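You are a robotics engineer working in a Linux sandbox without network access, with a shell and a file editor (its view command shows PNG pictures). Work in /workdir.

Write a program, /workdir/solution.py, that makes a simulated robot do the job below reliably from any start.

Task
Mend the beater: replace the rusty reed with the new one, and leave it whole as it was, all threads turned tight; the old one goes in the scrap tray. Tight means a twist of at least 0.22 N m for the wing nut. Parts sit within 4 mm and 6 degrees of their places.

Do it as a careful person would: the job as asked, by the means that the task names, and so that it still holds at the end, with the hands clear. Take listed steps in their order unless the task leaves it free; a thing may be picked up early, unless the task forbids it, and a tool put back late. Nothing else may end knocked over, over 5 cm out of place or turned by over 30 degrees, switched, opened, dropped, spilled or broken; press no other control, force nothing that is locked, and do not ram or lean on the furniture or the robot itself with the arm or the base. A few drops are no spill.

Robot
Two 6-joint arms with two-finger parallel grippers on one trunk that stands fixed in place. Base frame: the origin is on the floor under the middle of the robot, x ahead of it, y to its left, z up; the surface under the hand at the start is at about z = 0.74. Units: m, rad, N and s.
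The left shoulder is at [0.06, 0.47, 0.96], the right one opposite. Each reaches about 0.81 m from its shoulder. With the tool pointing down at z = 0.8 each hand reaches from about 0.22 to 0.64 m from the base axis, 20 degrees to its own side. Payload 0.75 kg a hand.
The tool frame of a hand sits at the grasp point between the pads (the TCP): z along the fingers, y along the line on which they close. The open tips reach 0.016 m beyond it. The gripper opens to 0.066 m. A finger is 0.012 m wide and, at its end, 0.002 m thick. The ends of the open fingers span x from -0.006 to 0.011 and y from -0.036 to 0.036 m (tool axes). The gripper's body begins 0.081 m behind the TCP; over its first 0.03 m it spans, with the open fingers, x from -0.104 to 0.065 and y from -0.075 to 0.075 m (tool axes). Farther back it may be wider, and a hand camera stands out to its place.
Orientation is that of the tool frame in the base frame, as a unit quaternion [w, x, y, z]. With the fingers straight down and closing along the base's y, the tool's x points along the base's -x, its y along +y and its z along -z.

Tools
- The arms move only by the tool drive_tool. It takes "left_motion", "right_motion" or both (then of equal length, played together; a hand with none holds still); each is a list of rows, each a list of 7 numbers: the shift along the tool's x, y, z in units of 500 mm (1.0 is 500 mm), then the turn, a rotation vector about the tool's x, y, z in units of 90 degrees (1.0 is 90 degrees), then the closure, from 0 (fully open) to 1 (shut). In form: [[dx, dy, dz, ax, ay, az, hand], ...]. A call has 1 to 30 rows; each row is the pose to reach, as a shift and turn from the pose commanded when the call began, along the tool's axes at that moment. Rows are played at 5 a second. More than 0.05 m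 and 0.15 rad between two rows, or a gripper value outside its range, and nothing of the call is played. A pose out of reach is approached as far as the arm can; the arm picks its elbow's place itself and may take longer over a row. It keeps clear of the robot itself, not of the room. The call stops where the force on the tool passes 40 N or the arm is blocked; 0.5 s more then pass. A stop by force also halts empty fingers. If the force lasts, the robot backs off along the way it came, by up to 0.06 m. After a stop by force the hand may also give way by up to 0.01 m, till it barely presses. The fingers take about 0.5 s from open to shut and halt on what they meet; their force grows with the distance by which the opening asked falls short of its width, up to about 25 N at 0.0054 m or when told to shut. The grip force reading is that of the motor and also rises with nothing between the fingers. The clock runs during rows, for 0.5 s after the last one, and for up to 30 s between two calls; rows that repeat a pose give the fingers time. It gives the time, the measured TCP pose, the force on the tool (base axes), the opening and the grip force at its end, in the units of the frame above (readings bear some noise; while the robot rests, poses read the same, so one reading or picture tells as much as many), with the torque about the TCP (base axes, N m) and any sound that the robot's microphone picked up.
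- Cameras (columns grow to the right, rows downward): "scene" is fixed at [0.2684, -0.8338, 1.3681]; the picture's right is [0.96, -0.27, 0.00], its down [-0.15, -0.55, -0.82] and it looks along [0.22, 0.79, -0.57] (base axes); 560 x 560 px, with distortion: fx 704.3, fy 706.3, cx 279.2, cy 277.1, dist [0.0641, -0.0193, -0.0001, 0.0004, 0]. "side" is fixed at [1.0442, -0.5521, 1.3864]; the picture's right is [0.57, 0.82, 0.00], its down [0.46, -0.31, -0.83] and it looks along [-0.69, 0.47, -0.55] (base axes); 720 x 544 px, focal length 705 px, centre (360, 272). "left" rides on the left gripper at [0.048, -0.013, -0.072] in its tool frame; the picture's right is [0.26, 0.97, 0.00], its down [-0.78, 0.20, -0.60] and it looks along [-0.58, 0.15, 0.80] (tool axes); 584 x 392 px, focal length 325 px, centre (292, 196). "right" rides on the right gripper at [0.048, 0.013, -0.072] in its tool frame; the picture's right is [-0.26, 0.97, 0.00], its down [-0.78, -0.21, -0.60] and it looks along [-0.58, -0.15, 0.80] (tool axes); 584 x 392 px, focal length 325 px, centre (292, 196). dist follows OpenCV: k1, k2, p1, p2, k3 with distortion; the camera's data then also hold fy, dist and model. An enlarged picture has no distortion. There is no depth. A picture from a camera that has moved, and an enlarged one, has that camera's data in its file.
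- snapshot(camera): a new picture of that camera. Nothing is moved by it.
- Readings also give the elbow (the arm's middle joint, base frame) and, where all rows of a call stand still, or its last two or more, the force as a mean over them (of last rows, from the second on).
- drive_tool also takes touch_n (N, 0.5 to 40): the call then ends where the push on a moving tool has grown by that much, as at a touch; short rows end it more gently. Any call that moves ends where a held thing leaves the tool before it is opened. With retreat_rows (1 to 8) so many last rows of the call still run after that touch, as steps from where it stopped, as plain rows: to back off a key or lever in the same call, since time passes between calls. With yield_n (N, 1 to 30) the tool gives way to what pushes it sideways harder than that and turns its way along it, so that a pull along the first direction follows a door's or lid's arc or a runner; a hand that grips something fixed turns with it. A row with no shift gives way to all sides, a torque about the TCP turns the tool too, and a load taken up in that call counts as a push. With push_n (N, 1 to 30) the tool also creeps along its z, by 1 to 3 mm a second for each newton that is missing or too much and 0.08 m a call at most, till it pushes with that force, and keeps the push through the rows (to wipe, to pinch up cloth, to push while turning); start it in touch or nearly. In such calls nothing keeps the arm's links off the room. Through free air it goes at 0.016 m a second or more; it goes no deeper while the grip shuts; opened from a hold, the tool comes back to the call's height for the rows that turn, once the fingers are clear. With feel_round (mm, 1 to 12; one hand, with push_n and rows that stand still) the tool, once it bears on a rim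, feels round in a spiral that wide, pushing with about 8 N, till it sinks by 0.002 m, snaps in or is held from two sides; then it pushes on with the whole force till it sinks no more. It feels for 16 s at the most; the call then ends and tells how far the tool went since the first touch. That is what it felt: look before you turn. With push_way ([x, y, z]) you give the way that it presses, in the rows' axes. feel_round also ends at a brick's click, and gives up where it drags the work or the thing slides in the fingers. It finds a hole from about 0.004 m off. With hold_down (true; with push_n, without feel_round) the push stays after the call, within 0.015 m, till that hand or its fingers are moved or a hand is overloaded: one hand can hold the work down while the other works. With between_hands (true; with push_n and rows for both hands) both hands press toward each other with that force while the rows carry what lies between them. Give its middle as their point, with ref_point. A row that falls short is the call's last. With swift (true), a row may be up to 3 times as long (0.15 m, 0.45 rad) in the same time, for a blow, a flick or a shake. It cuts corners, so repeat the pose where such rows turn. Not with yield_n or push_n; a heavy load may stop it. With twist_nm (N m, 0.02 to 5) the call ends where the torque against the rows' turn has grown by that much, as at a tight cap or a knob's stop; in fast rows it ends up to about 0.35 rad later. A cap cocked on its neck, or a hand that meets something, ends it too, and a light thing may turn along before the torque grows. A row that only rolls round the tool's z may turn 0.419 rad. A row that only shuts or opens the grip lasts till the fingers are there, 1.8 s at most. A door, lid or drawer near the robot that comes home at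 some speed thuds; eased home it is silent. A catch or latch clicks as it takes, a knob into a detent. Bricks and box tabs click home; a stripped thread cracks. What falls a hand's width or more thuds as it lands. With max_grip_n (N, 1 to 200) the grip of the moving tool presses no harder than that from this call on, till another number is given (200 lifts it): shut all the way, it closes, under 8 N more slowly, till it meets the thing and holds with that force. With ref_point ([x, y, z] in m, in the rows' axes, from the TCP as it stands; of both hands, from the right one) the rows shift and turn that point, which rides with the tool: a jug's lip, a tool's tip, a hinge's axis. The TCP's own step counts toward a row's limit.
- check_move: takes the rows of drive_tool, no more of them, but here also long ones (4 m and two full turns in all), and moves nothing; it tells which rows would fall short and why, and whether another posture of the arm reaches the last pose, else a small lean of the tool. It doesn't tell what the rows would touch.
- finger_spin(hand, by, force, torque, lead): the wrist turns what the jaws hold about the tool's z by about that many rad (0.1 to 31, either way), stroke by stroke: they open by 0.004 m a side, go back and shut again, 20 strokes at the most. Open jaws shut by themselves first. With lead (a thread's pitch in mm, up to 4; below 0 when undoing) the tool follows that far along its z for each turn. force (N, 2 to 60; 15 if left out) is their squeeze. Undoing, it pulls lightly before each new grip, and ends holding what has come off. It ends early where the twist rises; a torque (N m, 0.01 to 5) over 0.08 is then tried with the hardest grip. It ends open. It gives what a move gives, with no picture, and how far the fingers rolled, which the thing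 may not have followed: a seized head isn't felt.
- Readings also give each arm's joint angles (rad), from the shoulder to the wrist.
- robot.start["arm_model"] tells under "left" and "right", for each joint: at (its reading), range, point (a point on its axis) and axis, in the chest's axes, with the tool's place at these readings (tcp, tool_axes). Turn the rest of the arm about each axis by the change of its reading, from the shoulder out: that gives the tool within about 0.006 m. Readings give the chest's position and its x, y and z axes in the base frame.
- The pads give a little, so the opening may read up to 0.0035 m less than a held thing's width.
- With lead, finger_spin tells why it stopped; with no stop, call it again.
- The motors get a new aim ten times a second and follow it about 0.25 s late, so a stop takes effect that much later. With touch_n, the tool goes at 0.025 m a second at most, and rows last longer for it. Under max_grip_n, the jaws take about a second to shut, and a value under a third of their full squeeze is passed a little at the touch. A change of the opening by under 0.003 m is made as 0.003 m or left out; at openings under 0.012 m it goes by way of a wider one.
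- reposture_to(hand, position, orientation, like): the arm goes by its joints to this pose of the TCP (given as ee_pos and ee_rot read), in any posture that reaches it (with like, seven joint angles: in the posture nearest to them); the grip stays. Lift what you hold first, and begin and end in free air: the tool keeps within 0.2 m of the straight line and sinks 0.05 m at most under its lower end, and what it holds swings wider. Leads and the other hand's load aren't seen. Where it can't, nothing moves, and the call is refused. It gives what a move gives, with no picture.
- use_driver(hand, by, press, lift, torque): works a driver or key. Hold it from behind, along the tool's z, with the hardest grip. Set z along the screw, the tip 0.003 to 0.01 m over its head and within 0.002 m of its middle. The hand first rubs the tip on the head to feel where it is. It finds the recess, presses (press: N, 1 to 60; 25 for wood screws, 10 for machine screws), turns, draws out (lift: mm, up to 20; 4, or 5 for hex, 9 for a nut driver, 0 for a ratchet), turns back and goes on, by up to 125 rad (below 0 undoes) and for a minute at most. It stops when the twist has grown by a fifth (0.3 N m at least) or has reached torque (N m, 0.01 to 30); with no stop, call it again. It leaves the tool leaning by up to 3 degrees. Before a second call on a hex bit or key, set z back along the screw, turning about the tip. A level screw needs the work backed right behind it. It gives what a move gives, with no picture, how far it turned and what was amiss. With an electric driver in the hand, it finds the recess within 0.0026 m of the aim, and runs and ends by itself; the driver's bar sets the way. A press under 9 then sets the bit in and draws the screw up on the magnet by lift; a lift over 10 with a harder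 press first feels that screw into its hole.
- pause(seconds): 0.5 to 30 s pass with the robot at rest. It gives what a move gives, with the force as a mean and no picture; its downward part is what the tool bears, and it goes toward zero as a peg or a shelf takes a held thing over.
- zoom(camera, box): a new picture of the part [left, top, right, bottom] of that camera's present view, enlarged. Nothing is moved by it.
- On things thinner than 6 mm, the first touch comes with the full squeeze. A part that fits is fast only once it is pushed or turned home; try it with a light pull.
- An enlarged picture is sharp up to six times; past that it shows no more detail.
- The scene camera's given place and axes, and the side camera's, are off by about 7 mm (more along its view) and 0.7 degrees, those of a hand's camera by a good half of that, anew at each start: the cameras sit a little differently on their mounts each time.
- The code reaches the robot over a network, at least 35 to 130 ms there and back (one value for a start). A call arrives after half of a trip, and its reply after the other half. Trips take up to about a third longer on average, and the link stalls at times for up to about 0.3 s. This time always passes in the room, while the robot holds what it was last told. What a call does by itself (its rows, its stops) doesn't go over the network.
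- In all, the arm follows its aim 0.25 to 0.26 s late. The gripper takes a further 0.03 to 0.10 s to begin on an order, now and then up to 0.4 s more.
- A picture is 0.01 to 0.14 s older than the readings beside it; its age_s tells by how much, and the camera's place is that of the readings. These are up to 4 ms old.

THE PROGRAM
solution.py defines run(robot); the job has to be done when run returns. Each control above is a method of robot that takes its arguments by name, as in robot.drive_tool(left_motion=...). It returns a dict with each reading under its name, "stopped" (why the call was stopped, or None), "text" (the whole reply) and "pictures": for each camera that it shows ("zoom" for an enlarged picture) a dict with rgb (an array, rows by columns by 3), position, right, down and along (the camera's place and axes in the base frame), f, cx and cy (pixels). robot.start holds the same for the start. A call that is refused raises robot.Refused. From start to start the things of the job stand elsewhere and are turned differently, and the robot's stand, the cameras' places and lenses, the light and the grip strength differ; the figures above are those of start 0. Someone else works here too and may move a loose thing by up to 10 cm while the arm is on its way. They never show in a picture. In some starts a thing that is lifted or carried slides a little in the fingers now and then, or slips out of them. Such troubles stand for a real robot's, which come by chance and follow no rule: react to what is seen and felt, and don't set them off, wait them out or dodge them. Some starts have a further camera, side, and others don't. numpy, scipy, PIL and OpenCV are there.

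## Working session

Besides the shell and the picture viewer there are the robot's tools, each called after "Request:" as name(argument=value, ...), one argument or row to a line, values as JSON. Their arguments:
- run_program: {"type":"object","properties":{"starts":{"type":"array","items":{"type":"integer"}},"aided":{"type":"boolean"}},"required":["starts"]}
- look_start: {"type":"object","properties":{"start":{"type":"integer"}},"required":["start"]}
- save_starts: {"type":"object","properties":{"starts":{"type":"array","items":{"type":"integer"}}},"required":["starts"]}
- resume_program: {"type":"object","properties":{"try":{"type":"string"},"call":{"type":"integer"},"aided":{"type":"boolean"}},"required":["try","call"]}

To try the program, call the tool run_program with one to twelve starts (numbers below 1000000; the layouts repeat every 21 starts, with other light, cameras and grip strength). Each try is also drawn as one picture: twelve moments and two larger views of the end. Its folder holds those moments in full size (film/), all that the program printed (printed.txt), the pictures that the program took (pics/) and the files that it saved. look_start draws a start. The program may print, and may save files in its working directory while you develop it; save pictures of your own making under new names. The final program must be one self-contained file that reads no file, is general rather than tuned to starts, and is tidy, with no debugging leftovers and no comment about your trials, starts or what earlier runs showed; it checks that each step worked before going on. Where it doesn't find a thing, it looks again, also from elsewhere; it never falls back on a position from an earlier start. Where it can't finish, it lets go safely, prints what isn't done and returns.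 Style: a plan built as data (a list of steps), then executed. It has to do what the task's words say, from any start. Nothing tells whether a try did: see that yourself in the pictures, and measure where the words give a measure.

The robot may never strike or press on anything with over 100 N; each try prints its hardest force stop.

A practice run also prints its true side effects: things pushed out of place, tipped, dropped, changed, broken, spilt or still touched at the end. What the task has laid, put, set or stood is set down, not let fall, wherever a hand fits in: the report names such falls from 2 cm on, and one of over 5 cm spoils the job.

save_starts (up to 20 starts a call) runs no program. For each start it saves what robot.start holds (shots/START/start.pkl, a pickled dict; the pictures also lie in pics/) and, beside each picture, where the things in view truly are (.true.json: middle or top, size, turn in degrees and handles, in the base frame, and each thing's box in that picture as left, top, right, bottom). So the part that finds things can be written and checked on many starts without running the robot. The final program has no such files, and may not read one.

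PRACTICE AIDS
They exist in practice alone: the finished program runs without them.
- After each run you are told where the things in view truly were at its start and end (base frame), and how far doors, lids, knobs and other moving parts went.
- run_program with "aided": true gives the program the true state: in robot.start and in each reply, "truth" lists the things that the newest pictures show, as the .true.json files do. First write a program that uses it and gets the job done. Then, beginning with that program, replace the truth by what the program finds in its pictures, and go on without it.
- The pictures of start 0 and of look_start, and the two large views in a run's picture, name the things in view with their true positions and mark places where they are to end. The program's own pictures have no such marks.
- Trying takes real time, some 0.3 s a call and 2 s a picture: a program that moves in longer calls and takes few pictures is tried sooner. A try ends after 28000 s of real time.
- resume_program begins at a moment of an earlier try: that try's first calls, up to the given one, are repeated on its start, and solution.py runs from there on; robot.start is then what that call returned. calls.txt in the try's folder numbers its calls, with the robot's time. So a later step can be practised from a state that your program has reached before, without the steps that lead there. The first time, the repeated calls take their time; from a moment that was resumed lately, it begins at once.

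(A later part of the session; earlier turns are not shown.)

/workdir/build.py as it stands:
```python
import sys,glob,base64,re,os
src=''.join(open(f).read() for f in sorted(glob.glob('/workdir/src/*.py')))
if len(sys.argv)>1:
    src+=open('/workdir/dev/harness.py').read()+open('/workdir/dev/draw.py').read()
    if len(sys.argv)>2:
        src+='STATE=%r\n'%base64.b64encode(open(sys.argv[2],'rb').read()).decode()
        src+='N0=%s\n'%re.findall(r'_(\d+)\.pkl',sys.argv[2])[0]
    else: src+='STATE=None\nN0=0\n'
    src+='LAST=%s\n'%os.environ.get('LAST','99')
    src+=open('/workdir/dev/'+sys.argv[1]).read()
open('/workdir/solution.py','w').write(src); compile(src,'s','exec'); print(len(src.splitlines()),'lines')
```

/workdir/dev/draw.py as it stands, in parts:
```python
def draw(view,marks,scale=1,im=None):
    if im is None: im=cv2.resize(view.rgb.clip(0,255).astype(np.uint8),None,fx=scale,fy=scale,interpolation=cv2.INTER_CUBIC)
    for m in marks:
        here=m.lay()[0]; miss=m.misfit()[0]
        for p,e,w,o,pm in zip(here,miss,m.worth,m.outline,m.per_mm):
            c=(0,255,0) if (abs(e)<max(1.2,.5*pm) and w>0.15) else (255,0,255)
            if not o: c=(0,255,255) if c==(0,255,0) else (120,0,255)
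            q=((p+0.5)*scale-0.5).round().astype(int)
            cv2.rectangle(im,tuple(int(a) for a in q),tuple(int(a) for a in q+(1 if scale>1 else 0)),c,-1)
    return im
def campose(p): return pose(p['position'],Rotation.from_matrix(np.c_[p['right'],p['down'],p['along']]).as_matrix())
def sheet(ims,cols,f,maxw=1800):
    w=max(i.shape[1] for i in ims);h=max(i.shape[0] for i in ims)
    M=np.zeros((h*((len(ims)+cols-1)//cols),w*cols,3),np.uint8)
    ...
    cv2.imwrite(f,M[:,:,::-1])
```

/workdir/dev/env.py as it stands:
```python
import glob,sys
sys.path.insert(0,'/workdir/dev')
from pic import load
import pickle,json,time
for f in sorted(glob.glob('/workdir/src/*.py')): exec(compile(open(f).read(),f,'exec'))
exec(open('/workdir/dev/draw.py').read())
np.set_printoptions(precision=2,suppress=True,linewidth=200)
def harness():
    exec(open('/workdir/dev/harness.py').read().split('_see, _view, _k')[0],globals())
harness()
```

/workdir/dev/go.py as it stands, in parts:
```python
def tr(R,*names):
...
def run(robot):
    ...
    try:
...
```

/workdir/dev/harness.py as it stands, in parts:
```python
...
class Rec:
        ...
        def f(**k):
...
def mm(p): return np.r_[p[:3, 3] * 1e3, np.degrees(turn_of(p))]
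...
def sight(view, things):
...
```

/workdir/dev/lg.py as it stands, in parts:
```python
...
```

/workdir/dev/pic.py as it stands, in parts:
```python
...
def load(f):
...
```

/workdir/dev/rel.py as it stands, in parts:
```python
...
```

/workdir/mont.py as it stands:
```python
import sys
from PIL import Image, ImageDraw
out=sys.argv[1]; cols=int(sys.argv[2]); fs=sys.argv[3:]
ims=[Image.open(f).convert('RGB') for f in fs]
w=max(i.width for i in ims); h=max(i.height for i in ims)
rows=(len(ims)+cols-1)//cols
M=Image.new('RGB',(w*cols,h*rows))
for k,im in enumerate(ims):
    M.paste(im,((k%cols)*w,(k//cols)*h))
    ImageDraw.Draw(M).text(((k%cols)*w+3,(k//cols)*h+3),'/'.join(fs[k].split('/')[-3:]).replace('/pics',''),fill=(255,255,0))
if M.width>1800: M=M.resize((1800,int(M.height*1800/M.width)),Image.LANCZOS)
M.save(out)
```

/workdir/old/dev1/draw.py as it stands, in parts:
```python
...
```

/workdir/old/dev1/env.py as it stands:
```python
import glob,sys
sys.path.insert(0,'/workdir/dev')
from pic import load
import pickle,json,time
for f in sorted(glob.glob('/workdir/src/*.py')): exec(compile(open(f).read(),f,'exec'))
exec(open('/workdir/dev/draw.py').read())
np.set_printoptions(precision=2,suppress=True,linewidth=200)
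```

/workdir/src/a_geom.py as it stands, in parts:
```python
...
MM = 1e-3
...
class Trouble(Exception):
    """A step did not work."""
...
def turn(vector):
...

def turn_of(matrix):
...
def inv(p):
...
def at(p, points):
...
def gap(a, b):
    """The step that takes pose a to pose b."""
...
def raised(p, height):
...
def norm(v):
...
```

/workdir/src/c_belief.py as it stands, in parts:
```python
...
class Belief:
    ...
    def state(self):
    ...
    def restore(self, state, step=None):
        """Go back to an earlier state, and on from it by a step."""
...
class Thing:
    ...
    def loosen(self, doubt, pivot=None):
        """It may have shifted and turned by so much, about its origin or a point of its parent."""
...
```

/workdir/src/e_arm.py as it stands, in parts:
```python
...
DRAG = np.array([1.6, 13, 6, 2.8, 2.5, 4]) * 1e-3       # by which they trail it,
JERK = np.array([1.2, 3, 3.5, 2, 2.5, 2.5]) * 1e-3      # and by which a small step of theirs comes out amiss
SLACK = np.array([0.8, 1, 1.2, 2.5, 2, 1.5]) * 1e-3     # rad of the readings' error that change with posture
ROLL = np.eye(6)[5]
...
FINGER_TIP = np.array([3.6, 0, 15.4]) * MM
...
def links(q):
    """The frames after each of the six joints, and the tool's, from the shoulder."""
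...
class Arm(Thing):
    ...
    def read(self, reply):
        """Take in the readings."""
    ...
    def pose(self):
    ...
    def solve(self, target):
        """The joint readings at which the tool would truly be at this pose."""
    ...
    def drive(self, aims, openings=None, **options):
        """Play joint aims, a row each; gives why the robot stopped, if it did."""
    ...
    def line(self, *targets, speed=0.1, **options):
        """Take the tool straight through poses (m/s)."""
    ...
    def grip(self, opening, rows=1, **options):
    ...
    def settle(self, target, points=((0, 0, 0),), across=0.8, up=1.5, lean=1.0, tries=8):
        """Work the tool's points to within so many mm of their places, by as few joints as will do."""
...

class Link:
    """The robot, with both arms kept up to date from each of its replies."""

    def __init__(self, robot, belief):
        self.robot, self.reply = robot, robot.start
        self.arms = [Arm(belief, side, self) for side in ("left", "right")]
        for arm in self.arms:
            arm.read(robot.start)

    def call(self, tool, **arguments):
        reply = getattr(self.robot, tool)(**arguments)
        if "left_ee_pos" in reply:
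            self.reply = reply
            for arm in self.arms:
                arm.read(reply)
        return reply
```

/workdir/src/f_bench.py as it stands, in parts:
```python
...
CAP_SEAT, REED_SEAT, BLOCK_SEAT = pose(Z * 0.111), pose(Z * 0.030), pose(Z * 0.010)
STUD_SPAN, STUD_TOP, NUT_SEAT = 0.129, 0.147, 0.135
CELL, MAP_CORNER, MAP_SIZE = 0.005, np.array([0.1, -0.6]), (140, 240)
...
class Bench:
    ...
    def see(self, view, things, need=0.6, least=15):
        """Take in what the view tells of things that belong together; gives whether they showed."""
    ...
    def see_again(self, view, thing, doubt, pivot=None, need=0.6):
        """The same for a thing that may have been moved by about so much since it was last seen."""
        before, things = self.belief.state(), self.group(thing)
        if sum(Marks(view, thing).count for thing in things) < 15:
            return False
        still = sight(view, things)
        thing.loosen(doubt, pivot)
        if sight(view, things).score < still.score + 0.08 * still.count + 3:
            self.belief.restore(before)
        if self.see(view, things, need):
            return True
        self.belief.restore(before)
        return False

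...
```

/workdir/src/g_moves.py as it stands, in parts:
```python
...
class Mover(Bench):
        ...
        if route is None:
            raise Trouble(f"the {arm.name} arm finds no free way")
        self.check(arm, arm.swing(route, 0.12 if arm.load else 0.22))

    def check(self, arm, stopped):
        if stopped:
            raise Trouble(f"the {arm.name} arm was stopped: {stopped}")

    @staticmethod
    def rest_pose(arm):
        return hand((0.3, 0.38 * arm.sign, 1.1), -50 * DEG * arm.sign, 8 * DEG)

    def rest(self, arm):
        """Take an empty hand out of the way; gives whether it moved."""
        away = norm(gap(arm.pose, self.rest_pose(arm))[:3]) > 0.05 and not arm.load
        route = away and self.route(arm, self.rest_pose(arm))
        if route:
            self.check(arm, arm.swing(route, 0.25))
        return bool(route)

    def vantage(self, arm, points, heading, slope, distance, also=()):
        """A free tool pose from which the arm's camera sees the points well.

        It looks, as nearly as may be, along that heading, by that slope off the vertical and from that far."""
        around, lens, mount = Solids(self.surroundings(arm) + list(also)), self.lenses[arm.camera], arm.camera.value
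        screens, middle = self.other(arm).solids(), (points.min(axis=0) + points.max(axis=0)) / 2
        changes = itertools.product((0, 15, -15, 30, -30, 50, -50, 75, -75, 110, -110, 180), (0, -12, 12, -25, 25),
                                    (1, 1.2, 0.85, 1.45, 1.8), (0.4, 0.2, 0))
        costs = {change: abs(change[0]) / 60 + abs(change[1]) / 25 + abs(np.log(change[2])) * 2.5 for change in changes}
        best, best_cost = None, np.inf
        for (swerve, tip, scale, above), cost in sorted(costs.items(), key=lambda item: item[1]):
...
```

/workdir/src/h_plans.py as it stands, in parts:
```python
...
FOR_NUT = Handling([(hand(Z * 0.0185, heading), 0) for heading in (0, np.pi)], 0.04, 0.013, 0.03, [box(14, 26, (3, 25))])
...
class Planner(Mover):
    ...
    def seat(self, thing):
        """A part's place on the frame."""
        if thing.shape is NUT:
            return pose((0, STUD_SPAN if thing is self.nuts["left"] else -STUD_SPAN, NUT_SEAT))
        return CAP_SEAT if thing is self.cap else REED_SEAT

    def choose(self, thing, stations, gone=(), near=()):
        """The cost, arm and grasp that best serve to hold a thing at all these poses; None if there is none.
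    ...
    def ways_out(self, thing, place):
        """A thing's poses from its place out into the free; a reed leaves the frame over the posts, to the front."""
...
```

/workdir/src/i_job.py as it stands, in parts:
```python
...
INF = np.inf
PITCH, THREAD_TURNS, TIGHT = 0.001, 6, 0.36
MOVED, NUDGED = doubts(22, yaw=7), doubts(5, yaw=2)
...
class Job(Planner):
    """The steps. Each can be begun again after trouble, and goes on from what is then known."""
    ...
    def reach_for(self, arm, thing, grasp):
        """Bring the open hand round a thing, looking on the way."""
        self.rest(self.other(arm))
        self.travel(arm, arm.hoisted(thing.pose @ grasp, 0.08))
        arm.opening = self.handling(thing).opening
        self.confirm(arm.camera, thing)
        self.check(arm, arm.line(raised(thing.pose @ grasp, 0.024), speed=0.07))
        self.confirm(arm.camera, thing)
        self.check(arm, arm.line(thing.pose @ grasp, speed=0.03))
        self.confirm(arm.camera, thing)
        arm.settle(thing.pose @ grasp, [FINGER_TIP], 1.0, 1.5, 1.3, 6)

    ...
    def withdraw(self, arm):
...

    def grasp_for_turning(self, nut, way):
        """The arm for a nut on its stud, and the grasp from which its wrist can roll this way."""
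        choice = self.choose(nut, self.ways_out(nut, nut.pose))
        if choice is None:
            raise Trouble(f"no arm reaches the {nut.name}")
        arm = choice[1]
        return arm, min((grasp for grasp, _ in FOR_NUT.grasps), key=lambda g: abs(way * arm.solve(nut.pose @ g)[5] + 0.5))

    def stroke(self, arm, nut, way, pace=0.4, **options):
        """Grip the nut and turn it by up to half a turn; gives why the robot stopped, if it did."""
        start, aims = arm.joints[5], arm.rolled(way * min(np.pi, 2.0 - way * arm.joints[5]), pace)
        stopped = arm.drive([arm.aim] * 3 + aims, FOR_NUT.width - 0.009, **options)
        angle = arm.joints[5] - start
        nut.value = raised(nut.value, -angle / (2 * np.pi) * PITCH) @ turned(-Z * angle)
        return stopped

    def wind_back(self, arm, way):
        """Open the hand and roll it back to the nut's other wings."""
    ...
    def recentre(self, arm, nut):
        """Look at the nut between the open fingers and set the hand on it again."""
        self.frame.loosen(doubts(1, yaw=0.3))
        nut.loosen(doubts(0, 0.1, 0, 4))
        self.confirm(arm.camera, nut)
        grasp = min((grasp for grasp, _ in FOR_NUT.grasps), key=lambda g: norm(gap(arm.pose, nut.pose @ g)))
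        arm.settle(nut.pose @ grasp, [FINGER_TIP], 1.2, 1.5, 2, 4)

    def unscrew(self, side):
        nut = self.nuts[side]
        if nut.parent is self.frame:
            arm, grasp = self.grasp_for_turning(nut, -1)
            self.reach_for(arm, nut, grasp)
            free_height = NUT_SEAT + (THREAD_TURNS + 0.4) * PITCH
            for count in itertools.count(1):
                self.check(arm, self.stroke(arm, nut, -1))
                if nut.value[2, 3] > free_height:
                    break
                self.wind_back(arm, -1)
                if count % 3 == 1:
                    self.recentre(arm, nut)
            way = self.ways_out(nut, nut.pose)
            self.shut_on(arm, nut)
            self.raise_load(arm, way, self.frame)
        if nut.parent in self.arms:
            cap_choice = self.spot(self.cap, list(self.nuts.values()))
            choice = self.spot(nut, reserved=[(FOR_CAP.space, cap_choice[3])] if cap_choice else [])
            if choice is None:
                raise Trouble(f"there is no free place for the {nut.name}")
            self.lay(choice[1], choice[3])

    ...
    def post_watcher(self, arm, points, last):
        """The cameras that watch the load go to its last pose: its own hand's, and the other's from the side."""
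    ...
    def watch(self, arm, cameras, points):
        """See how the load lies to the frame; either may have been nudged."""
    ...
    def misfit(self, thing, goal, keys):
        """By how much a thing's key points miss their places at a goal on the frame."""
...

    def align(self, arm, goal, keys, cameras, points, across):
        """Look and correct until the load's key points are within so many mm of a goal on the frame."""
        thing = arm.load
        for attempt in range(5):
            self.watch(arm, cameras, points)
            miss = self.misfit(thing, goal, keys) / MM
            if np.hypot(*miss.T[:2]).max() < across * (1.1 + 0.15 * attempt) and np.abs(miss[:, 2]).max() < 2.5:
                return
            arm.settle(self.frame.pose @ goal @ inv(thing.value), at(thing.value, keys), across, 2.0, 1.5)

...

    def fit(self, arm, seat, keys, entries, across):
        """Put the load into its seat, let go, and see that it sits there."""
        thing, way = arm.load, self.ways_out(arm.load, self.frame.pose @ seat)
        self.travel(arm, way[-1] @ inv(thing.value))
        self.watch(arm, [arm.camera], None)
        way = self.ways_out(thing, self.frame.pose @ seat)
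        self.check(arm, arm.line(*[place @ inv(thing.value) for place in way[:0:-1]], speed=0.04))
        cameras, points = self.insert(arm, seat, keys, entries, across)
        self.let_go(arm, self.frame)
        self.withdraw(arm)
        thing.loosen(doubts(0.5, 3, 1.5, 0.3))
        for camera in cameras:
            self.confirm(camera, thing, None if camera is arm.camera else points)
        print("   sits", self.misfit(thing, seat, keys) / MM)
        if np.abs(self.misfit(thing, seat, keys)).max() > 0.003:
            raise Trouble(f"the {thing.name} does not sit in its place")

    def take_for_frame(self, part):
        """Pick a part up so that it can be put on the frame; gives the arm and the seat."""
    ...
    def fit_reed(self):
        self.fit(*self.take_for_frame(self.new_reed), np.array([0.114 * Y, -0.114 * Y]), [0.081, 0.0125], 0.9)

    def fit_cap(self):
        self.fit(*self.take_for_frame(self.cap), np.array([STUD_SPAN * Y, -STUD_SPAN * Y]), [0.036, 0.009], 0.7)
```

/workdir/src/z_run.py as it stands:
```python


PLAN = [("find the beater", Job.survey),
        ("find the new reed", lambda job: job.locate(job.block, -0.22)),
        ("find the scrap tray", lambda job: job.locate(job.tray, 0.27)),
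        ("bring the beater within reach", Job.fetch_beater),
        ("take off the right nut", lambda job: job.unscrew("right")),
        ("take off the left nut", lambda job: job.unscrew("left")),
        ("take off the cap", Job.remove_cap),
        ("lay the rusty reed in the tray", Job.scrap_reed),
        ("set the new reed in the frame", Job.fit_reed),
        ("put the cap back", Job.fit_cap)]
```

```bash
cd /workdir && cat > /tmp/a5.py <<'E'
exec(open('/workdir/dev/env.py').read())
np.set_printoptions(precision=3,suppress=True,linewidth=220)
L=pickle.load(open('/workdir/runs/015_start6/log.pkl','rb'))
for n,tool,k,r in L[4:16]:
    q=np.array(r['left_joint angles'])[[0,1,3,4,5,6]]*(-1,1,1,-1,1,-1); f=links(q)[-1]
    w,x,y,z=r['left_ee_rot']; R=Rotation.from_quat([x,y,z,w]).as_matrix()
    print(n,r['right_joint angles'],r['left_joint angles'],(np.array(r['left_ee_pos'])-(.06,.47,.96)-f[:3,3])*1e3,turn_of(R@f[:3,:3].T)*1e3)
E
python /tmp/a5.py; cat dev/calib2.py | head -40
```

```text
5 [0.3, -0.428, 0.0, 1.847, 0.077, 1.585, -0.565] [0.894, 0.579, 0.0, 1.045, 0.136, 1.367, -0.696] [-0.176 -0.16  -0.361] [-0.703  0.8    0.201]
6 [0.3, -0.428, 0.0, 1.848, 0.077, 1.587, -0.565] [0.89, 0.548, 0.0, 1.061, 0.131, 1.354, -0.695] [-0.402 -0.115 -0.167] [0.769 3.114 2.807]
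7 [0.3, -0.428, 0.0, 1.848, 0.077, 1.587, -0.565] [0.892, 0.55, 0.0, 1.054, 0.127, 1.354, -0.695] [-0.256 -0.01  -0.332] [-0.79   3.266  1.334]
8 [0.3, -0.428, 0.0, 1.85, 0.077, 1.587, -0.565] [0.89, 0.546, 0.0, 1.063, 0.133, 1.351, -0.696] [-0.104 -0.172 -0.039] [1.526 0.541 0.793]
9 [0.3, -0.429, 0.0, 1.85, 0.077, 1.587, -0.565] [0.895, 0.559, 0.0, 1.037, 0.129, 1.372, -0.691] [ 0.274 -0.162  0.745] [-1.322 -2.723  0.999]
10 [0.298, -0.429, 0.0, 1.85, 0.079, 1.587, -0.565] [0.899, 0.55, 0.0, 1.047, 0.133, 1.365, -0.693] [0.237 0.223 0.158] [-1.385 -0.735  1.53 ]
11 [0.298, -0.429, 0.0, 1.85, 0.079, 1.587, -0.565] [0.887, 0.541, 0.0, 1.066, 0.127, 1.351, -0.698] [ 0.441 -0.032 -0.09 ] [-2.308  0.014  2.148]
12 [0.298, -0.429, 0.0, 1.85, 0.079, 1.587, -0.565] [0.892, 0.552, 0.0, 1.054, 0.133, 1.356, -0.693] [0.377 0.254 0.776] [-0.107 -1.224  1.937]
13 [0.298, -0.429, 0.0, 1.852, 0.079, 1.587, -0.565] [0.895, 0.55, 0.0, 1.054, 0.129, 1.354, -0.691] [-0.136  0.098  0.719] [-2.279  0.825  0.343]
14 [0.298, -0.429, 0.0, 1.852, 0.079, 1.587, -0.565] [0.888, 0.559, 0.0, 1.042, 0.134, 1.37, -0.691] [-0.162 -0.292  0.92 ] [-2.124 -0.723 -0.128]
15 [0.298, -0.431, 0.0, 1.852, 0.079, 1.588, -0.565] [0.892, 0.555, 0.0, 1.044, 0.126, 1.36, -0.686] [ 0.115 -0.064  0.168] [ 0.926 -0.559  0.705]
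16 [0.298, -0.431, 0.0, 1.852, 0.079, 1.588, -0.565] [0.888, 0.553, 0.0, 1.051, 0.136, 1.36, -0.693] [-0.015 -0.469  0.475] [-2.561 -1.687  0.857]
exec(open('/workdir/dev/env.py').read())
from scipy.optimize import least_squares
SH={'left':np.array([.06,.47,.96]),'right':np.array([.06,-.47,.96])}
WHOLE=FRAME+shifted(CAP,pose((0,0,.111)))+shifted(NUT,pose((0,.129,.135)))+shifted(NUT,pose((0,-.129,.135)))+[box(2,114,(30,120),'any',drawn=False),box(6,114,(30,44),'any',drawn=False)]
def grav(S,q):
    F=links(S,q); ms=[(1,F[1]@[.02,0,.2,1],.8),(2,F[2]@[0,0,.15,1],.7),(5,F[5]@[.01,0,.09,1],.6)]
    return np.array([sum(np.cross(c[:3]-F[j][:3,3],-Z*m*9.8)@(F[j][:3,:3]@JOINT_AXES[j]) for k,c,m in ms if k>=j) for j in range(6)])
def pred(o,x):
    S=SH[o['h']]; q=o['q']+x[:6]+np.r_[0,x[12:14],x[14],x[15],0]*o['g']+x[16:22]*o['lag']
    return nudged(pose(S),x[22:28])@pose(-S)@forward(S,q)@o['M']@pose(x[6:9],turn(x[9:12]))
for run,y in(('005_start18',-.005),('005_start6',.045)):
  O=pickle.load(open(f'/tmp/cal_{run}.pkl','rb'))
  L=pickle.load(open(f'/workdir/runs/{run}/log.pkl','rb')); cm=[c for n,k,r,p,c in L if n=='snapshot']
  for o,c in zip(O,cm): o['qc']=backward(SH[o['h']],pose(*c[o['h']]))
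  for h in('right','left'):
    os_=[o for o in O if o['h']==h]
    M=np.mean([inv(o['T'])@o['C0'] for o in os_],0); M=pose(M[:3,3],Rotation.from_matrix(M[:3,:3]).as_matrix())
    print(run,h,M[:3,3]*1e3)
    for o in os_:
        o['M']=M; o['q']=backward(SH[h],o['C0']@inv(M)); o['g']=grav(SH[h],o['q']); o['lag']=o['q']-o['qc']-[0,.02,.01,0,0,0]; o['cov']=np.diag(o['sp']**2*4)
    for stage,use in enumerate((12,12,12,16,22,28)):
        sig=np.r_[[.02]*5,.1,[.004]*3,[.007]*3,[.01]*4,[1]*6,[.003]*3,[.01]*3]; sig[use:]=1e-8
        Ws=[np.linalg.cholesky(np.linalg.inv(o['cov']+np.diag([.0002]*3+[.001]*3)**2)).T for o in os_]
        f=lambda x:np.r_[np.concatenate([W@gap(pred(o,x*sig),o['C']) for o,W in zip(os_,Ws)]),x]
        s=least_squares(f,np.zeros(28),loss='soft_l1',f_scale=2); x=s.x*sig
        if stage<2:
            for o in os_:
                cam=Body((),pred(o,x),[.006]*3+[.02]*3); v=View(load(o['f']),cam,shifted(fingers(.066),inv(M)))
                m=fit([v],[Body(WHOLE,flat(.41,y,.74,0))],(6,4,3,2.5)); o['C']=cam.pose; o['cov']=fit.cov
        else:
            E=np.array([gap(pred(o,x)@inv(M),o['C']@inv(M)) for o in os_])
            print(use,'chi',round(np.mean(s.fun[:-28]**2),2),'med',np.median(np.abs(E),0)*1e3,'\n   x',(x[:use]*1e3).round(1))
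```

```bash
cd /workdir && python - <<'E'
p='src/e_arm.py'; s=open(p).read()
s=s.replace("""SLACK = np""","""RUN_UP = np.array([7, 10, 12, 10, 10, 10]) * 1e-3       # rad that they must move to come to rest alike each time
SLACK = np""")
s=s.replace('''

class Link:''','''
    def approach(self, target, points, across, tries=5):
        """Come down to a pose, the same way again and again, until the tool's points land within so many mm."""
        q = self.solve(target)
        back = self.solve(raised(target, 0.009)) - q
        way = np.where(back > 0, -1, 1)
        back = -way * np.maximum(np.abs(back), RUN_UP)
        aim = q - self.offset + DRAG * way
        for attempt in range(tries):
            ramp = [aim + back * share for share in (0.8, 0.6, 0.45, 0.3, 0.15, 0, 0)]
            stopped = self.drive([aim + back - 2 * DRAG * way] * 2 + ramp)
            if stopped:
                return stopped
            self.way, self.offset = way, self.joints - aim + DRAG * way
            miss = (at(target, points) - at(self.pose, points)) / MM
            if np.hypot(*miss.T[:2]).max() < across * (1 + 0.1 * attempt) and np.abs(miss[:, 2]).max() < 1.6:
                break
            aim = aim + (q - self.joints) * (0.7 if attempt else 1)
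        return None


class Link:''')
open(p,'w').write(s)

p='src/f_bench.py'; s=open(p).read()
a=s.index('        still = sight(view, things)'); b=s.index('        if self.see(view, things, need):')
s=s[:a]+'''        fits = []
        for share in (0, 0.2, 1):
            self.belief.restore(before)
            thing.loosen(share * doubt, pivot)
            fits.append((sight(view, things), self.belief.state()))
        best = max(fit.score for fit, _ in fits)
        self.belief.restore(next(state for fit, state in fits if fit.score + 0.08 * fit.count + 3 > best))
'''+s[b:]
s=s.replace("STUD_SPAN, STUD_TOP, NUT_SEAT = 0.129, 0.147, 0.135","STUD_SPAN, STUD_TOP, THREAD_TOP, NUT_SEAT = 0.129, 0.147, 0.141, 0.135")
open(p,'w').write(s)

p='src/h_plans.py'; s=open(p).read()
s=s.replace("""else -STUD_SPAN, NUT_SEAT))""","""else -STUD_SPAN, THREAD_TOP))""").replace('''"""A part's place on the frame."""''','''"""Where a part is put on the frame; a nut, at the start of its thread."""''')
open(p,'w').write(s)

p='src/i_job.py'; s=open(p).read()
s=s.replace("arm.settle(thing.pose @ grasp, [FINGER_TIP], 1.0, 1.5, 1.3, 6)","arm.settle(thing.pose @ grasp, [FINGER_TIP], 1.3, 1.6, 1.5, 5)")
a=s.index('    def grasp_for_turning'); b=s.index('    def stroke')
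s=s[:a]+'''    @staticmethod
    def turning_grasps(nut):
        """The hand keeps the height at which it holds the free nut, wherever that is on its thread."""
        return [raised(grasp, max(THREAD_TOP - 0.001 - nut.value[2, 3], 0)) for grasp, _ in FOR_NUT.grasps]

    def reach_to_turn(self, nut, way):
        """Bring a hand round a nut on its stud so that the wrist can roll this way; gives the arm."""
        choice = self.choose(nut, self.ways_out(nut, raised(nut.pose, 0.004)))
        if choice is None:
            raise Trouble(f"no arm reaches the {nut.name}")
        arm = choice[1]
        self.reach_for(arm, nut, min(self.turning_grasps(nut), key=lambda g: abs(way * arm.solve(nut.pose @ g)[5] + 0.5)))
        return arm

'''+s[b:]
s=s.replace("grasp = min((grasp for grasp, _ in FOR_NUT.grasps), key=lambda g: norm(gap(arm.pose, nut.pose @ g)))","grasp = min(self.turning_grasps(nut), key=lambda g: norm(gap(arm.pose, nut.pose @ g)))")
s=s.replace("""            arm, grasp = self.grasp_for_turning(nut, -1)
            self.reach_for(arm, nut, grasp)
            free_height = NUT_SEAT + (THREAD_TURNS + 0.4) * PITCH
""","""            arm = self.reach_to_turn(nut, -1)
""").replace("if nut.value[2, 3] > free_height:","if nut.value[2, 3] > THREAD_TOP + 0.4 * PITCH:")
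s=s.replace("PITCH, THREAD_TURNS, TIGHT = 0.001, 6, 0.36","PITCH, TIGHT = 0.001, 0.36")
a=s.index('    def align'); b=s.index('    def fit(self')
s=s[:a]+'''    def align(self, arm, goal, keys, cameras, across, free):
        """Look and correct until the load's key points are within so many mm of a goal on the frame."""
        thing, points = arm.load, self.round_keys(goal, keys)
        for attempt in range(4):
            self.watch(arm, cameras, points)
            miss = self.misfit(thing, goal, keys) / MM
            if np.hypot(*miss.T[:2]).max() < across * (1.3 + 0.15 * attempt) and np.abs(miss[:, 2]).max() < 2:
                if attempt or not free:
                    break
            target = self.frame.pose @ goal @ inv(thing.value)
            if free:
                self.check(arm, arm.approach(target, at(thing.value, keys), across))
            else:
                arm.settle(target, at(thing.value, keys), across, 2.0, 1.5, 4)
        print("   aligned", self.link.robot.n, self.misfit(thing, goal, keys).ravel() / MM)

    def round_keys(self, place, keys):
        """Points a little above and below the key points of a part at a place on the frame."""
        return at(self.frame.pose @ place, np.concatenate([keys + Z * 0.025, keys - Z * 0.025]))

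    def insert(self, arm, seat, keys, entries):
        """Lower the load into its seat on the frame, aligning it just above each entry (height, mm to spare)."""
        thing = arm.load
        points = np.concatenate([self.round_keys(raised(seat, height), keys) for height, _ in entries])
        cameras = self.post_watcher(arm, points, self.frame.pose @ seat)

        def lower(height, **options):
            return arm.line(self.frame.pose @ raised(seat, height) @ inv(thing.value), **options)

        for entry, across in entries:
            for attempt in range(9):
                aside = pose(turn(Z * 2.4 * attempt) @ X * 0.3 * MM * np.sqrt(max(attempt - 1, 0)))
                self.check(arm, lower(entry + 0.005, speed=0.025))
                self.align(arm, aside @ raised(seat, entry + 0.003), keys, cameras, across, entry == entries[0][0])
                arm.line(raised(arm.pose, -0.003 - min(entry + 0.001, 0.008)), speed=0.012, free=False)
                self.watch(arm, cameras, self.round_keys(raised(seat, entry), keys))
                print("   down", self.link.robot.n, self.misfit(thing, seat, keys).ravel() / MM)
                if self.misfit(thing, seat, keys)[:, 2].max() < entry - 0.003:
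                    break
            else:
                raise Trouble(f"the {thing.name} does not go in")
        lower(-0.001, speed=0.02, free=False)
        return cameras, self.round_keys(seat, keys)

'''+s[b:]
s=s.replace("def fit(self, arm, seat, keys, entries, across):","def fit(self, arm, seat, keys, entries):").replace("self.insert(arm, seat, keys, entries, across)","self.insert(arm, seat, keys, entries)")
s=s.replace("[0.081, 0.0125], 0.9)","[(0.081, 0.9), (0.0125, 1.6)])").replace("[0.036, 0.009], 0.7)","[(0.036, 0.55)])")
s+='''
    def fit_nut(self, side):
        self.fit(*self.take_for_frame(self.nuts[side]), np.zeros((1, 3)), [(STUD_TOP - THREAD_TOP, 0.5)])

    def tighten(self, side):
        nut = self.nuts[side]
        arm = self.reach_to_turn(nut, 1)
        for count in range(1, 20):
            near = nut.value[2, 3] < NUT_SEAT + 1.2 * PITCH
            stopped = self.stroke(arm, nut, 1, 0.1 if near else 0.4, twist_nm=TIGHT)
            r = self.link.reply
            print("   stroke", self.link.robot.n, round(nut.value[2, 3] / MM, 2), r[arm.name + "_torque"], r[arm.name + "_force"], arm.width, tr(self.link.robot, "wing nut"), r.get("heard"))
            if stopped:
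                break
            self.wind_back(arm, 1)
            if count % 3 == 1:
                self.recentre(arm, nut)
        arm.grip(FOR_NUT.opening, 3)
        self.withdraw(arm)
'''
open(p,'w').write(s)
p='src/z_run.py'; s=open(p).read()
s=s.replace('''Job.fit_cap)]''','''Job.fit_cap),
        ("put the right nut on its stud", lambda job: job.fit_nut("right")),
        ("tighten the right nut", lambda job: job.tighten("right")),
        ("put the left nut on its stud", lambda job: job.fit_nut("left")),
        ("tighten the left nut", lambda job: job.tighten("left")),
        ("put the beater back in its place", Job.return_beater)]''')
open(p,'w').write(s)
E
ls runs/014_start6/state*; LAST=12 python build.py go.py runs/014_start6/state10_456.pkl
```

```text
runs/014_start6/state10_456.pkl
runs/014_start6/state8_205.pkl
runs/014_start6/state9_320.pkl
1819 lines
```

Request:
resume_program(
  try="014_start6",
  call=456,
  aided=true,
)

```text
start 6: the program ran to its end; ended at 1007 s after 89 calls; force stops 0; side effects: none; picture: runs/016_start6/film.png
truly, at the start (base frame, m): new reed middle [0.47, -0.188, 0.795], turned -10.0 degrees; reed cap middle [0.41, 0.045, 0.863], turned -90.0 degrees; wing nut middle [0.41, 0.174, 0.885], turned -90.0 degrees; wing nut middle [0.41, -0.084, 0.885], turned -90.0 degrees; rusty reed middle [0.41, 0.045, 0.815], turned -90.0 degrees; scrap top [0.425, 0.321, 0.744], turned -101.0 degrees; loom beater middle [0.41, 0.045, 0.813], turned -90.0 degrees; reed block middle [0.47, -0.188, 0.754], turned -100.0 degrees; scrap tray middle [0.425, 0.321, 0.752], turned -101.0 degrees; beater leaflet middle [0.72, -0.021, 0.873], turned -87.0 degrees; wick pin middle [0.491, 0.491, 0.811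], turned -90.0 degrees
truly, at the end (base frame, m): new reed middle [0.409, 0.045, 0.815], turned 88.0 degrees; reed cap middle [0.41, 0.045, 0.863], turned -92.0 degrees; wing nut middle [0.349, 0.233, 0.75], turned 179.0 degrees; wing nut middle [0.406, -0.085, 0.885], turned -122.0 degrees; rusty reed middle [0.432, 0.333, 0.75], turned -11.0 degrees; scrap top [0.425, 0.321, 0.744], turned -101.0 degrees; loom beater middle [0.409, 0.044, 0.813], turned -91.0 degrees; reed block middle [0.47, -0.186, 0.754], turned -100.0 degrees; wick pin middle [0.491, 0.491, 0.811], turned -90.0 degrees; beater leaflet middle [0.72, -0.021, 0.873], turned -87.0 degrees; wick pin middle [0.491, 0.539, 0.811], turned -90.0 degrees; star knob middle [0.39, 0.48, 0.75], turned -90.0 degrees; scrap tray middle [0.425, 0.321, 0.752], turned -101.0 degrees; star knob middle [0.39, 0.55, 0.75], turned -90.0 degrees; wick bar middle [0.27, 0.585, 0.746], turned -90.0 degrees; pin block middle [0.49, 0.515, 0.762], turned -90.0 degrees
[10] put the right nut on its stud call 456 t 783
   aligned 491 [ 0.22 -0.77 -1.6 ]
   down 494 [ 2.26 -1.4   2.55]
   sits [[ 0.58  0.16 -1.69]]
[11] tighten the right nut call 499 t 881
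   stroke 507 139.65 [0.11, 0.07, 0.04] [-5.9, -4.7, 2.1] 0.0372 nut[349, 233, 750]179/0 nut[404, -85, 891]-154/0 None
   stroke 512 139.58 [0.05, -0.23, 0.0] [2.1, 3.7, -0.3] 0.0387 nut[349, 233, 750]179/0 nut[405, -85, 891]26/0 None
   stroke 514 139.09 [-0.13, -0.11, 0.08] [5.8, 8.2, -0.4] 0.039 nut[349, 233, 750]179/0 nut[403, -85, 890]-153/0 None
   stroke 516 138.59 [-0.01, -0.07, 0.02] [-1.9, -0.8, 0.0] 0.039 nut[349, 233, 750]179/0 nut[403, -85, 890]28/0 None
   stroke 521 138.29 [0.23, -0.29, 0.02] [0.2, -0.6, -0.2] 0.0387 nut[349, 233, 750]179/0 nut[403, -85, 889]-152/1 None
   stroke 523 137.79 [-0.15, -0.18, 0.05] [3.8, 5.7, 1.1] 0.039 nut[349, 233, 750]179/0 nut[403, -85, 889]28/0 None
   stroke 525 137.29 [-0.2, -0.17, 0.07] [6.9, 8.2, -0.5] 0.0387 nut[349, 233, 750]179/0 nut[402, -85, 888]-151/1 None
   stroke 528 136.9 [0.04, -0.14, 0.05] [1.6, 1.6, 0.0] 0.039 nut[349, 233, 750]179/0 nut[402, -85, 888]29/0 None
   stroke 530 136.4 [-0.18, -0.09, 0.08] [4.0, 4.2, -0.2] 0.039 nut[349, 233, 750]179/0 nut[402, -85, 887]-151/0 None
   stroke 532 135.9 [-0.27, -0.02, 0.06] [6.4, 5.9, 3.7] 0.039 nut[349, 233, 750]179/0 nut[403, -85, 887]28/0 None
   stroke 537 135.05 [0.05, 0.0, 0.03] [3.7, 6.2, -0.1] 0.039 nut[349, 233, 750]179/0 nut[400, -86, 886]-151/0 None
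   stroke 540 134.56 [0.3, -0.28, 0.03] [-4.2, -3.8, 0.3] 0.039 nut[349, 233, 750]179/0 nut[400, -86, 885]29/0 None
   STOP 543 drive_tool stopped in row 5 (right hand): the held thing left the tool; the commanded pose is now the measured one
   stroke 543 134.06 [-0.04, 0.14, -0.1] [0.5, -1.7, -1.8] 0.0286 nut[349, 233, 750]179/0 nut[406, -85, 885]-122/0 None
end 545 1006.9
```

```bash
cd /workdir && python dev/lg.py runs/016_start6 535 545 'wing nut' | cut -c1-230; python dev/rel.py runs/016_start6 456 500 'wing nut'; ls runs/016_start6/see053*; cat > dev/e6.py <<'E'
def run(robot):
    R=Rec(robot,541); s='right'; j0=robot.start['right_joint angles'][6]; tot=0
    def go(rolls,op,**o):
        nonlocal tot
        r=R.drive_tool(right_motion=[[0,0,0,0,0,a/(np.pi/2),1-op/.066] for a in rolls],**o); tot+=rolls[-1]
        print(R.n,'cmd',round(tot,2),'j',round(r['right_joint angles'][6]-j0,3),'T',r['right_torque'][2],'F',r['right_force'],'w',r['right_width'],r['right_gripper_force'],tr(R,'wing nut','loom beater').split('nut')[-1],r.get('heard'))
        return r
    go([-.3,-.6,-.9,-1.0],.053); go([0]*3,.026); go(np.linspace(.2,2.4,12),.026)
    for i in range(26):
        r=go([.025,.05,.05],.026)
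        if r.get('heard'): break
E
python build.py e6.py
```

```text
535 r t971 2 [ 1.   1.7 -0.1  0.2 -0.2  0.2  0.2] p [402.  -84.7 896. ] F [ 7.5  8.6 -0.4] T [-0.14, 0.08, 0.01] w 0.0528 0.0 [349. 233. 750.]179/0 [402. -85. 886.]28/0  
536 r t978 30 [  0.    0.    0.    0.   -0.  151.9   0.5] p [399.7 -85.1 896.7] F [2.  2.8 0.6] T [0.0, -0.02, 0.06] w 0.039 27.3 [349. 233. 750.]179/0 [400. -86. 886.]-123/0  
537 r t980 5 [ 0.   0.  -0.  -0.   0.  28.1  0.5] p [400.  -85.  896.8] F [ 3.7  6.2 -0.1] T [0.05, 0.0, 0.03] w 0.039 26.9 [349. 233. 750.]179/0 [400. -86. 886.]-151/0  
538 r t982 10 [   0.     0.     0.     0.     0.  -180.     0.2] p [400.6 -86.2 897.4] F [ 1.9  0.9 -2. ] T [-0.1, 0.13, 0.02] w 0.0528 0.0 [349. 233. 750.]179/0 [400. -86. 886.]-151/0  
539 r t990 30 [  0.    0.    0.    0.   -0.  151.9   0.5] p [400.2 -84.7 897.5] F [0.5 1.6 0.7] T [0.18, -0.34, 0.09] w 0.039 32.7 [349. 233. 750.]179/0 [401. -86. 885.]58/0  
540 r t991 5 [ 0.   0.  -0.  -0.   0.  28.1  0.5] p [399.2 -84.3 897.8] F [-4.2 -3.8  0.3] T [0.3, -0.28, 0.03] w 0.039 33.1 [349. 233. 750.]179/0 [400. -86. 885.]29/0  
541 r t994 10 [   0.     0.     0.     0.     0.  -180.     0.2] p [400.5 -85.2 898.7] F [-0.7 -2.6 -2.1] T [0.1, -0.17, 0.07] w 0.0528 0.1 [349. 233. 750.]179/0 [399. -86. 885.]29/0  
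542 r t1002 30 [  0.    0.    0.    0.   -0.  151.9   0.5] p [400.  -85.7 899.1] F [-1.  -1.9 -0.3] T [0.08, -0.22, 0.4] w 0.039 27.2 [349. 233. 750.]179/0 [399. -86. 885.]-120/0  
543 r t1003 5 [ 0.   0.  -0.  -0.   0.  28.1  0.5] p [405.2 -90.3 899. ] F [ 0.5 -1.7 -1.8] T [-0.04, 0.14, -0.1] w 0.0286 6.2 [349. 233. 750.]179/0 [406. -85. 885.]-122/0 STOP 
544 r t1005 3 [0.  0.  0.  0.  0.  0.  0.2] p [405.7 -89.8 898.9] F [4.3 4.8 1. ] T [-0.23, 0.06, 0.0] w 0.0525 0.1 [349. 233. 750.]179/0 [406. -85. 885.]-122/0  
545 r t1007 7 [ -0.    4.1 -68.3  -1.    0.6   0.9   0.2] p [404.5 -90.4 953.7] F [ 0.9  0.  -4.9] T [0.2, -0.11, 0.02] w 0.0525 0.0 [349. 233. 750.]179/0 [406. -85. 885.]-122/0  
457l13(-62,188,10;-90/0) 458r18(-130,-173,10;-89/0) | 460r5(-130,-173,10;-89/0) | 462r6(-130,-173,10;-89/0) | 464r2(-130,-173,10;-89/0) 465r4(-132,-174,11;-89/3) 466r7(-131,-175,42;-89/4) | 468r19(-2,-130,182;0/2) | 470r2(-3,-130,180;0/2) 471l15(-3,-129,181;0/2) 472r5(-1,-126,166;0/2) | | 475r9(-4,-128,163;1/1) | | 478r9(-4,-129,161;0/1) 479r9(-3,-130,161;0/1) | | 482r9(-5,-130,164;0/1) 483r9(-4,-132,161;0/1) 484r9(-5,-130,163;0/1) | | 487r9(-4,-129,162;0/1) 488r9(-4,-129,165;0/1) 489r9(-5,-129,164;0/1) 490r9(-4,-130,165;0/1) 491r9(-4,-130,161;0/1) 492r6(-4,-130,157;0/1) | | 495r3(-2,-129,154;0/1) 496r3(-2,-129,151;0/0) 497r7(-2,-129,151;0/0) | | 500l15(-62,188,10;-90/0)
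runs/016_start6/see0534_043.jpg
runs/016_start6/see0534_043.pkl
runs/016_start6/see0534_044.jpg
runs/016_start6/see0534_044.pkl
1815 lines
```

Request:
resume_program(
  try="016_start6",
  call=541,
  aided=true,
)

```text
start 6: the program crashed; ended at 996 s after 1 calls; force stops 0; side effects: none; picture: runs/017_start6/film.png
truly, at the start (base frame, m): new reed middle [0.47, -0.188, 0.795], turned -10.0 degrees; reed cap middle [0.41, 0.045, 0.863], turned -90.0 degrees; wing nut middle [0.41, 0.174, 0.885], turned -90.0 degrees; wing nut middle [0.41, -0.084, 0.885], turned -90.0 degrees; rusty reed middle [0.41, 0.045, 0.815], turned -90.0 degrees; scrap top [0.425, 0.321, 0.744], turned -101.0 degrees; loom beater middle [0.41, 0.045, 0.813], turned -90.0 degrees; reed block middle [0.47, -0.188, 0.754], turned -100.0 degrees; scrap tray middle [0.425, 0.321, 0.752], turned -101.0 degrees; beater leaflet middle [0.72, -0.021, 0.873], turned -87.0 degrees; wick pin middle [0.491, 0.491, 0.811], turned -90.0 degrees
truly, at the end (base frame, m): new reed middle [0.408, 0.045, 0.815], turned 89.0 degrees; reed cap middle [0.407, 0.045, 0.863], turned -92.0 degrees; wing nut middle [0.349, 0.233, 0.75], turned 179.0 degrees; wing nut middle [0.302, -0.118, 0.747], turned 92.0 degrees; rusty reed middle [0.432, 0.333, 0.75], turned -11.0 degrees; scrap top [0.425, 0.321, 0.744], turned -101.0 degrees; loom beater middle [0.408, 0.044, 0.813], turned -91.0 degrees; reed block middle [0.47, -0.186, 0.754], turned -100.0 degrees; beater leaflet middle [0.72, -0.021, 0.873], turned -87.0 degrees; wick pin middle [0.491, 0.491, 0.811], turned -90.0 degrees; wick pin middle [0.491, 0.539, 0.811], turned -90.0 degrees; star knob middle [0.39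, 0.48, 0.75], turned -90.0 degrees; scrap tray middle [0.425, 0.321, 0.752], turned -101.0 degrees; star knob middle [0.39, 0.55, 0.75], turned -90.0 degrees; wick bar middle [0.27, 0.585, 0.746], turned -90.0 degrees; pin block middle [0.49, 0.515, 0.762], turned -90.0 degrees
Traceback (most recent call last):
  File "solution.py", line 1812, in run
    go([-.3,-.6,-.9,-1.0],.053); go([0]*3,.026); go(np.linspace(.2,2.4,12),.026)
    ~~^^^^^^^^^^^^^^^^^^^^^^^^^
  File "solution.py", line 1810, in go
    print(R.n,'cmd',round(tot,2),'j',round(r['right_joint angles'][6]-j0,3),'T',r['right_torque'][2],'F',r['right_force'],'w',r['right_width'],r['right_gripper_force'],tr(R,'wing nut','loom beater').split('nut')[-1],r.get('heard'))
                                                                                                                                                                        ^^
NameError: name 'tr' is not defined. Did you mean: 'r'?
```

```bash
cd /workdir && grep 'see04[6-9]' runs/016_start6/sees.txt | cut -c1-175; python mont.py /tmp/m.png 3 $(ls runs/016_start6/see0485_*.jpg runs/016_start6/see0486_*.jpg | sed -n '1,2p;4p') $(ls runs/016_start6/see0493_*.jpg runs/016_start6/see0494_*.jpg | sed -n '2,4p')
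```

```text
see0461_002 right right nut ok=True n=67 share=0.85 surprise=0.6 moved=[ 0.24 -0.3  -0.17 -0.04 -0.    0.  ] prior=[0.57 0.66 0.56 0.15 0.13 0.28] 0.0s
see0463_003 right right nut ok=True n=83 share=0.92 surprise=1.0 moved=[ 0.11 -0.24 -0.25 -0.04  0.01  0.02] prior=[0.36 0.44 0.41 0.13 0.12 0.21] 0.0s
see0467_004 right right nut ok=True n=66 share=0.98 surprise=3.8 moved=[-1.75  0.51 -0.28  0.22  1.58 -0.99] prior=[1.24 0.8  0.82 1.66 1.66 1.67] 0.4s
see0469_005 right beater+cap ok=True n=90 share=0.92 surprise=0.6 moved=[-0.12 -0.18 -0.03 -0.03  0.01 -0.07] prior=[1.27 1.26 0.86 0.15 0.15 0.26] 0.6s
see0469_006 right right nut ok=True n=64 share=0.97 surprise=0.2 moved=[ 0.05 -0.01 -0.06  0.28 -0.07  0.17] prior=[0.28 0.24 0.46 0.77 0.66 0.58] 0.0s
see0473_007 right beater+cap ok=True n=79 share=0.90 surprise=0.4 moved=[-0.18  0.03  0.17  0.02  0.03  0.01] prior=[0.79 0.71 0.6  0.1  0.12 0.25] 0.1s
see0473_008 right right nut ok=True n=66 share=0.97 surprise=0.1 moved=[-0.04  0.06  0.06  0.1  -0.06  0.02] prior=[0.26 0.23 0.43 0.65 0.59 0.48] 0.0s
see0474_009 left  beater+cap ok=True n=87 share=0.72 surprise=1.2 moved=[-0.51 -1.27  0.07 -0.12  0.04 -0.04] prior=[1.25 1.41 0.99 0.18 0.17 0.22] 0.5s
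see0474_010 left  right nut ok=True n=48 share=0.92 surprise=4.2 moved=[ 1.81 -0.1  -1.56  0.58  0.79 -0.09] prior=[1.27 0.37 1.88 0.62 1.27 0.54] 0.4s
see0476_011 right beater+cap ok=True n=76 share=0.89 surprise=0.6 moved=[ 0.15 -0.08  0.02 -0.03  0.    0.09] prior=[0.77 0.7  0.55 0.09 0.11 0.25] 0.1s
see0476_012 right right nut ok=True n=64 share=0.98 surprise=7.1 moved=[-1.03  0.09  0.1   0.13 -0.2  -0.02] prior=[0.43 0.27 0.47 0.58 0.8  0.56] 0.0s
see0477_013 left  beater+cap ok=True n=78 share=0.72 surprise=6.5 moved=[ 0.36 -2.55  0.13 -0.   -0.03 -0.22] prior=[1.21 1.11 0.35 0.09 0.11 0.45] 0.5s
see0477_014 left  right nut ok=True n=54 share=0.91 surprise=2.4 moved=[ 0.11 -0.23  0.45  0.11 -0.15  0.11] prior=[0.44 0.38 0.46 0.44 0.45 0.37] 0.0s
see0480_015 right beater+cap ok=True n=73 share=0.90 surprise=10.8 moved=[ 0.06  2.05  0.2   0.04 -0.02  0.18] prior=[0.85 0.71 0.44 0.08 0.11 0.33] 0.1s
see0480_016 right right nut ok=True n=65 share=1.00 surprise=0.6 moved=[-0.17 -0.    0.24 -0.03 -0.12 -0.  ] prior=[0.27 0.23 0.41 0.52 0.55 0.44] 0.0s
see0481_017 left  beater+cap ok=True n=77 share=0.73 surprise=2.8 moved=[ 0.06 -1.62  0.09 -0.   -0.02 -0.26] prior=[1.19 1.11 0.36 0.09 0.1  0.45] 0.6s
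see0481_018 left  right nut ok=True n=52 share=0.98 surprise=1.7 moved=[ 1.35 -0.09 -0.33  0.28 -0.78  0.08] prior=[1.27 0.4  1.85 0.57 1.26 0.52] 0.4s
see0485_019 right beater+cap ok=True n=76 share=0.87 surprise=6.7 moved=[ 0.15  1.8   0.25  0.07 -0.03  0.24] prior=[0.96 0.84 0.54 0.1  0.12 0.33] 0.6s
see0485_020 right right nut ok=True n=66 share=0.97 surprise=8.2 moved=[-1.34  0.05  0.33  0.17  0.56 -0.05] prior=[0.49 0.27 0.5  0.57 0.81 0.55] 0.0s
see0486_021 left  beater+cap ok=True n=79 share=0.73 surprise=1.7 moved=[-0.33 -1.22  0.04 -0.01 -0.01 -0.24] prior=[1.2  1.13 0.38 0.09 0.1  0.45] 0.6s
see0486_022 left  right nut ok=True n=51 share=1.00 surprise=0.5 moved=[ 0.25  0.05  0.01  0.02 -0.04  0.06] prior=[0.44 0.4  0.48 0.44 0.45 0.38] 0.0s
see0493_023 right beater+cap ok=True n=65 share=0.86 surprise=4.9 moved=[ 0.52  1.15  0.07  0.03 -0.03  0.27] prior=[0.98 0.88 0.58 0.11 0.12 0.33] 0.5s
see0493_024 right right nut ok=True n=66 share=1.00 surprise=1.0 moved=[-0.67  0.18  1.27 -0.07 -0.43  0.13] prior=[1.23 0.29 1.85 0.66 1.32 0.6 ] 0.4s
see0494_025 left  beater+cap ok=True n=71 share=0.72 surprise=0.9 moved=[-0.33 -0.12 -0.13 -0.01  0.02 -0.04] prior=[0.69 0.58 0.42 0.09 0.1  0.21] 0.1s
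see0494_026 left  right nut ok=True n=47 share=0.98 surprise=7.4 moved=[ 3.1  -0.04 -1.53  0.09 -0.91  0.13] prior=[1.27 0.37 1.9  0.61 1.31 0.55] 0.4s
see0498_027 right beater+cap ok=True n=73 share=0.85 surprise=1.6 moved=[-1.08  0.61 -0.18  0.04  0.09  0.08] prior=[1.08 0.98 0.76 0.14 0.14 0.19] 0.0s
see0498_028 right right nut ok=True n=49 share=0.96 surprise=3.8 moved=[-2.94  0.42 -1.69  0.23 -0.58  0.66] prior=[1.66 1.63 3.04 1.5  1.5  1.6 ] 0.3s
see0499_029 left  beater+cap ok=True n=67 share=0.76 surprise=0.2 moved=[ 0.04 -0.07  0.09 -0.01 -0.01 -0.03] prior=[0.55 0.44 0.36 0.09 0.1  0.17] 0.1s
see0499_030 left  right nut ok=False n=75 share=0.59 surprise=0.7 moved=[ 0.09  0.14 -0.04 -0.09  0.01  0.01] prior=[0.42 0.36 0.94 0.79 0.51 0.4 ] 0.0s
```

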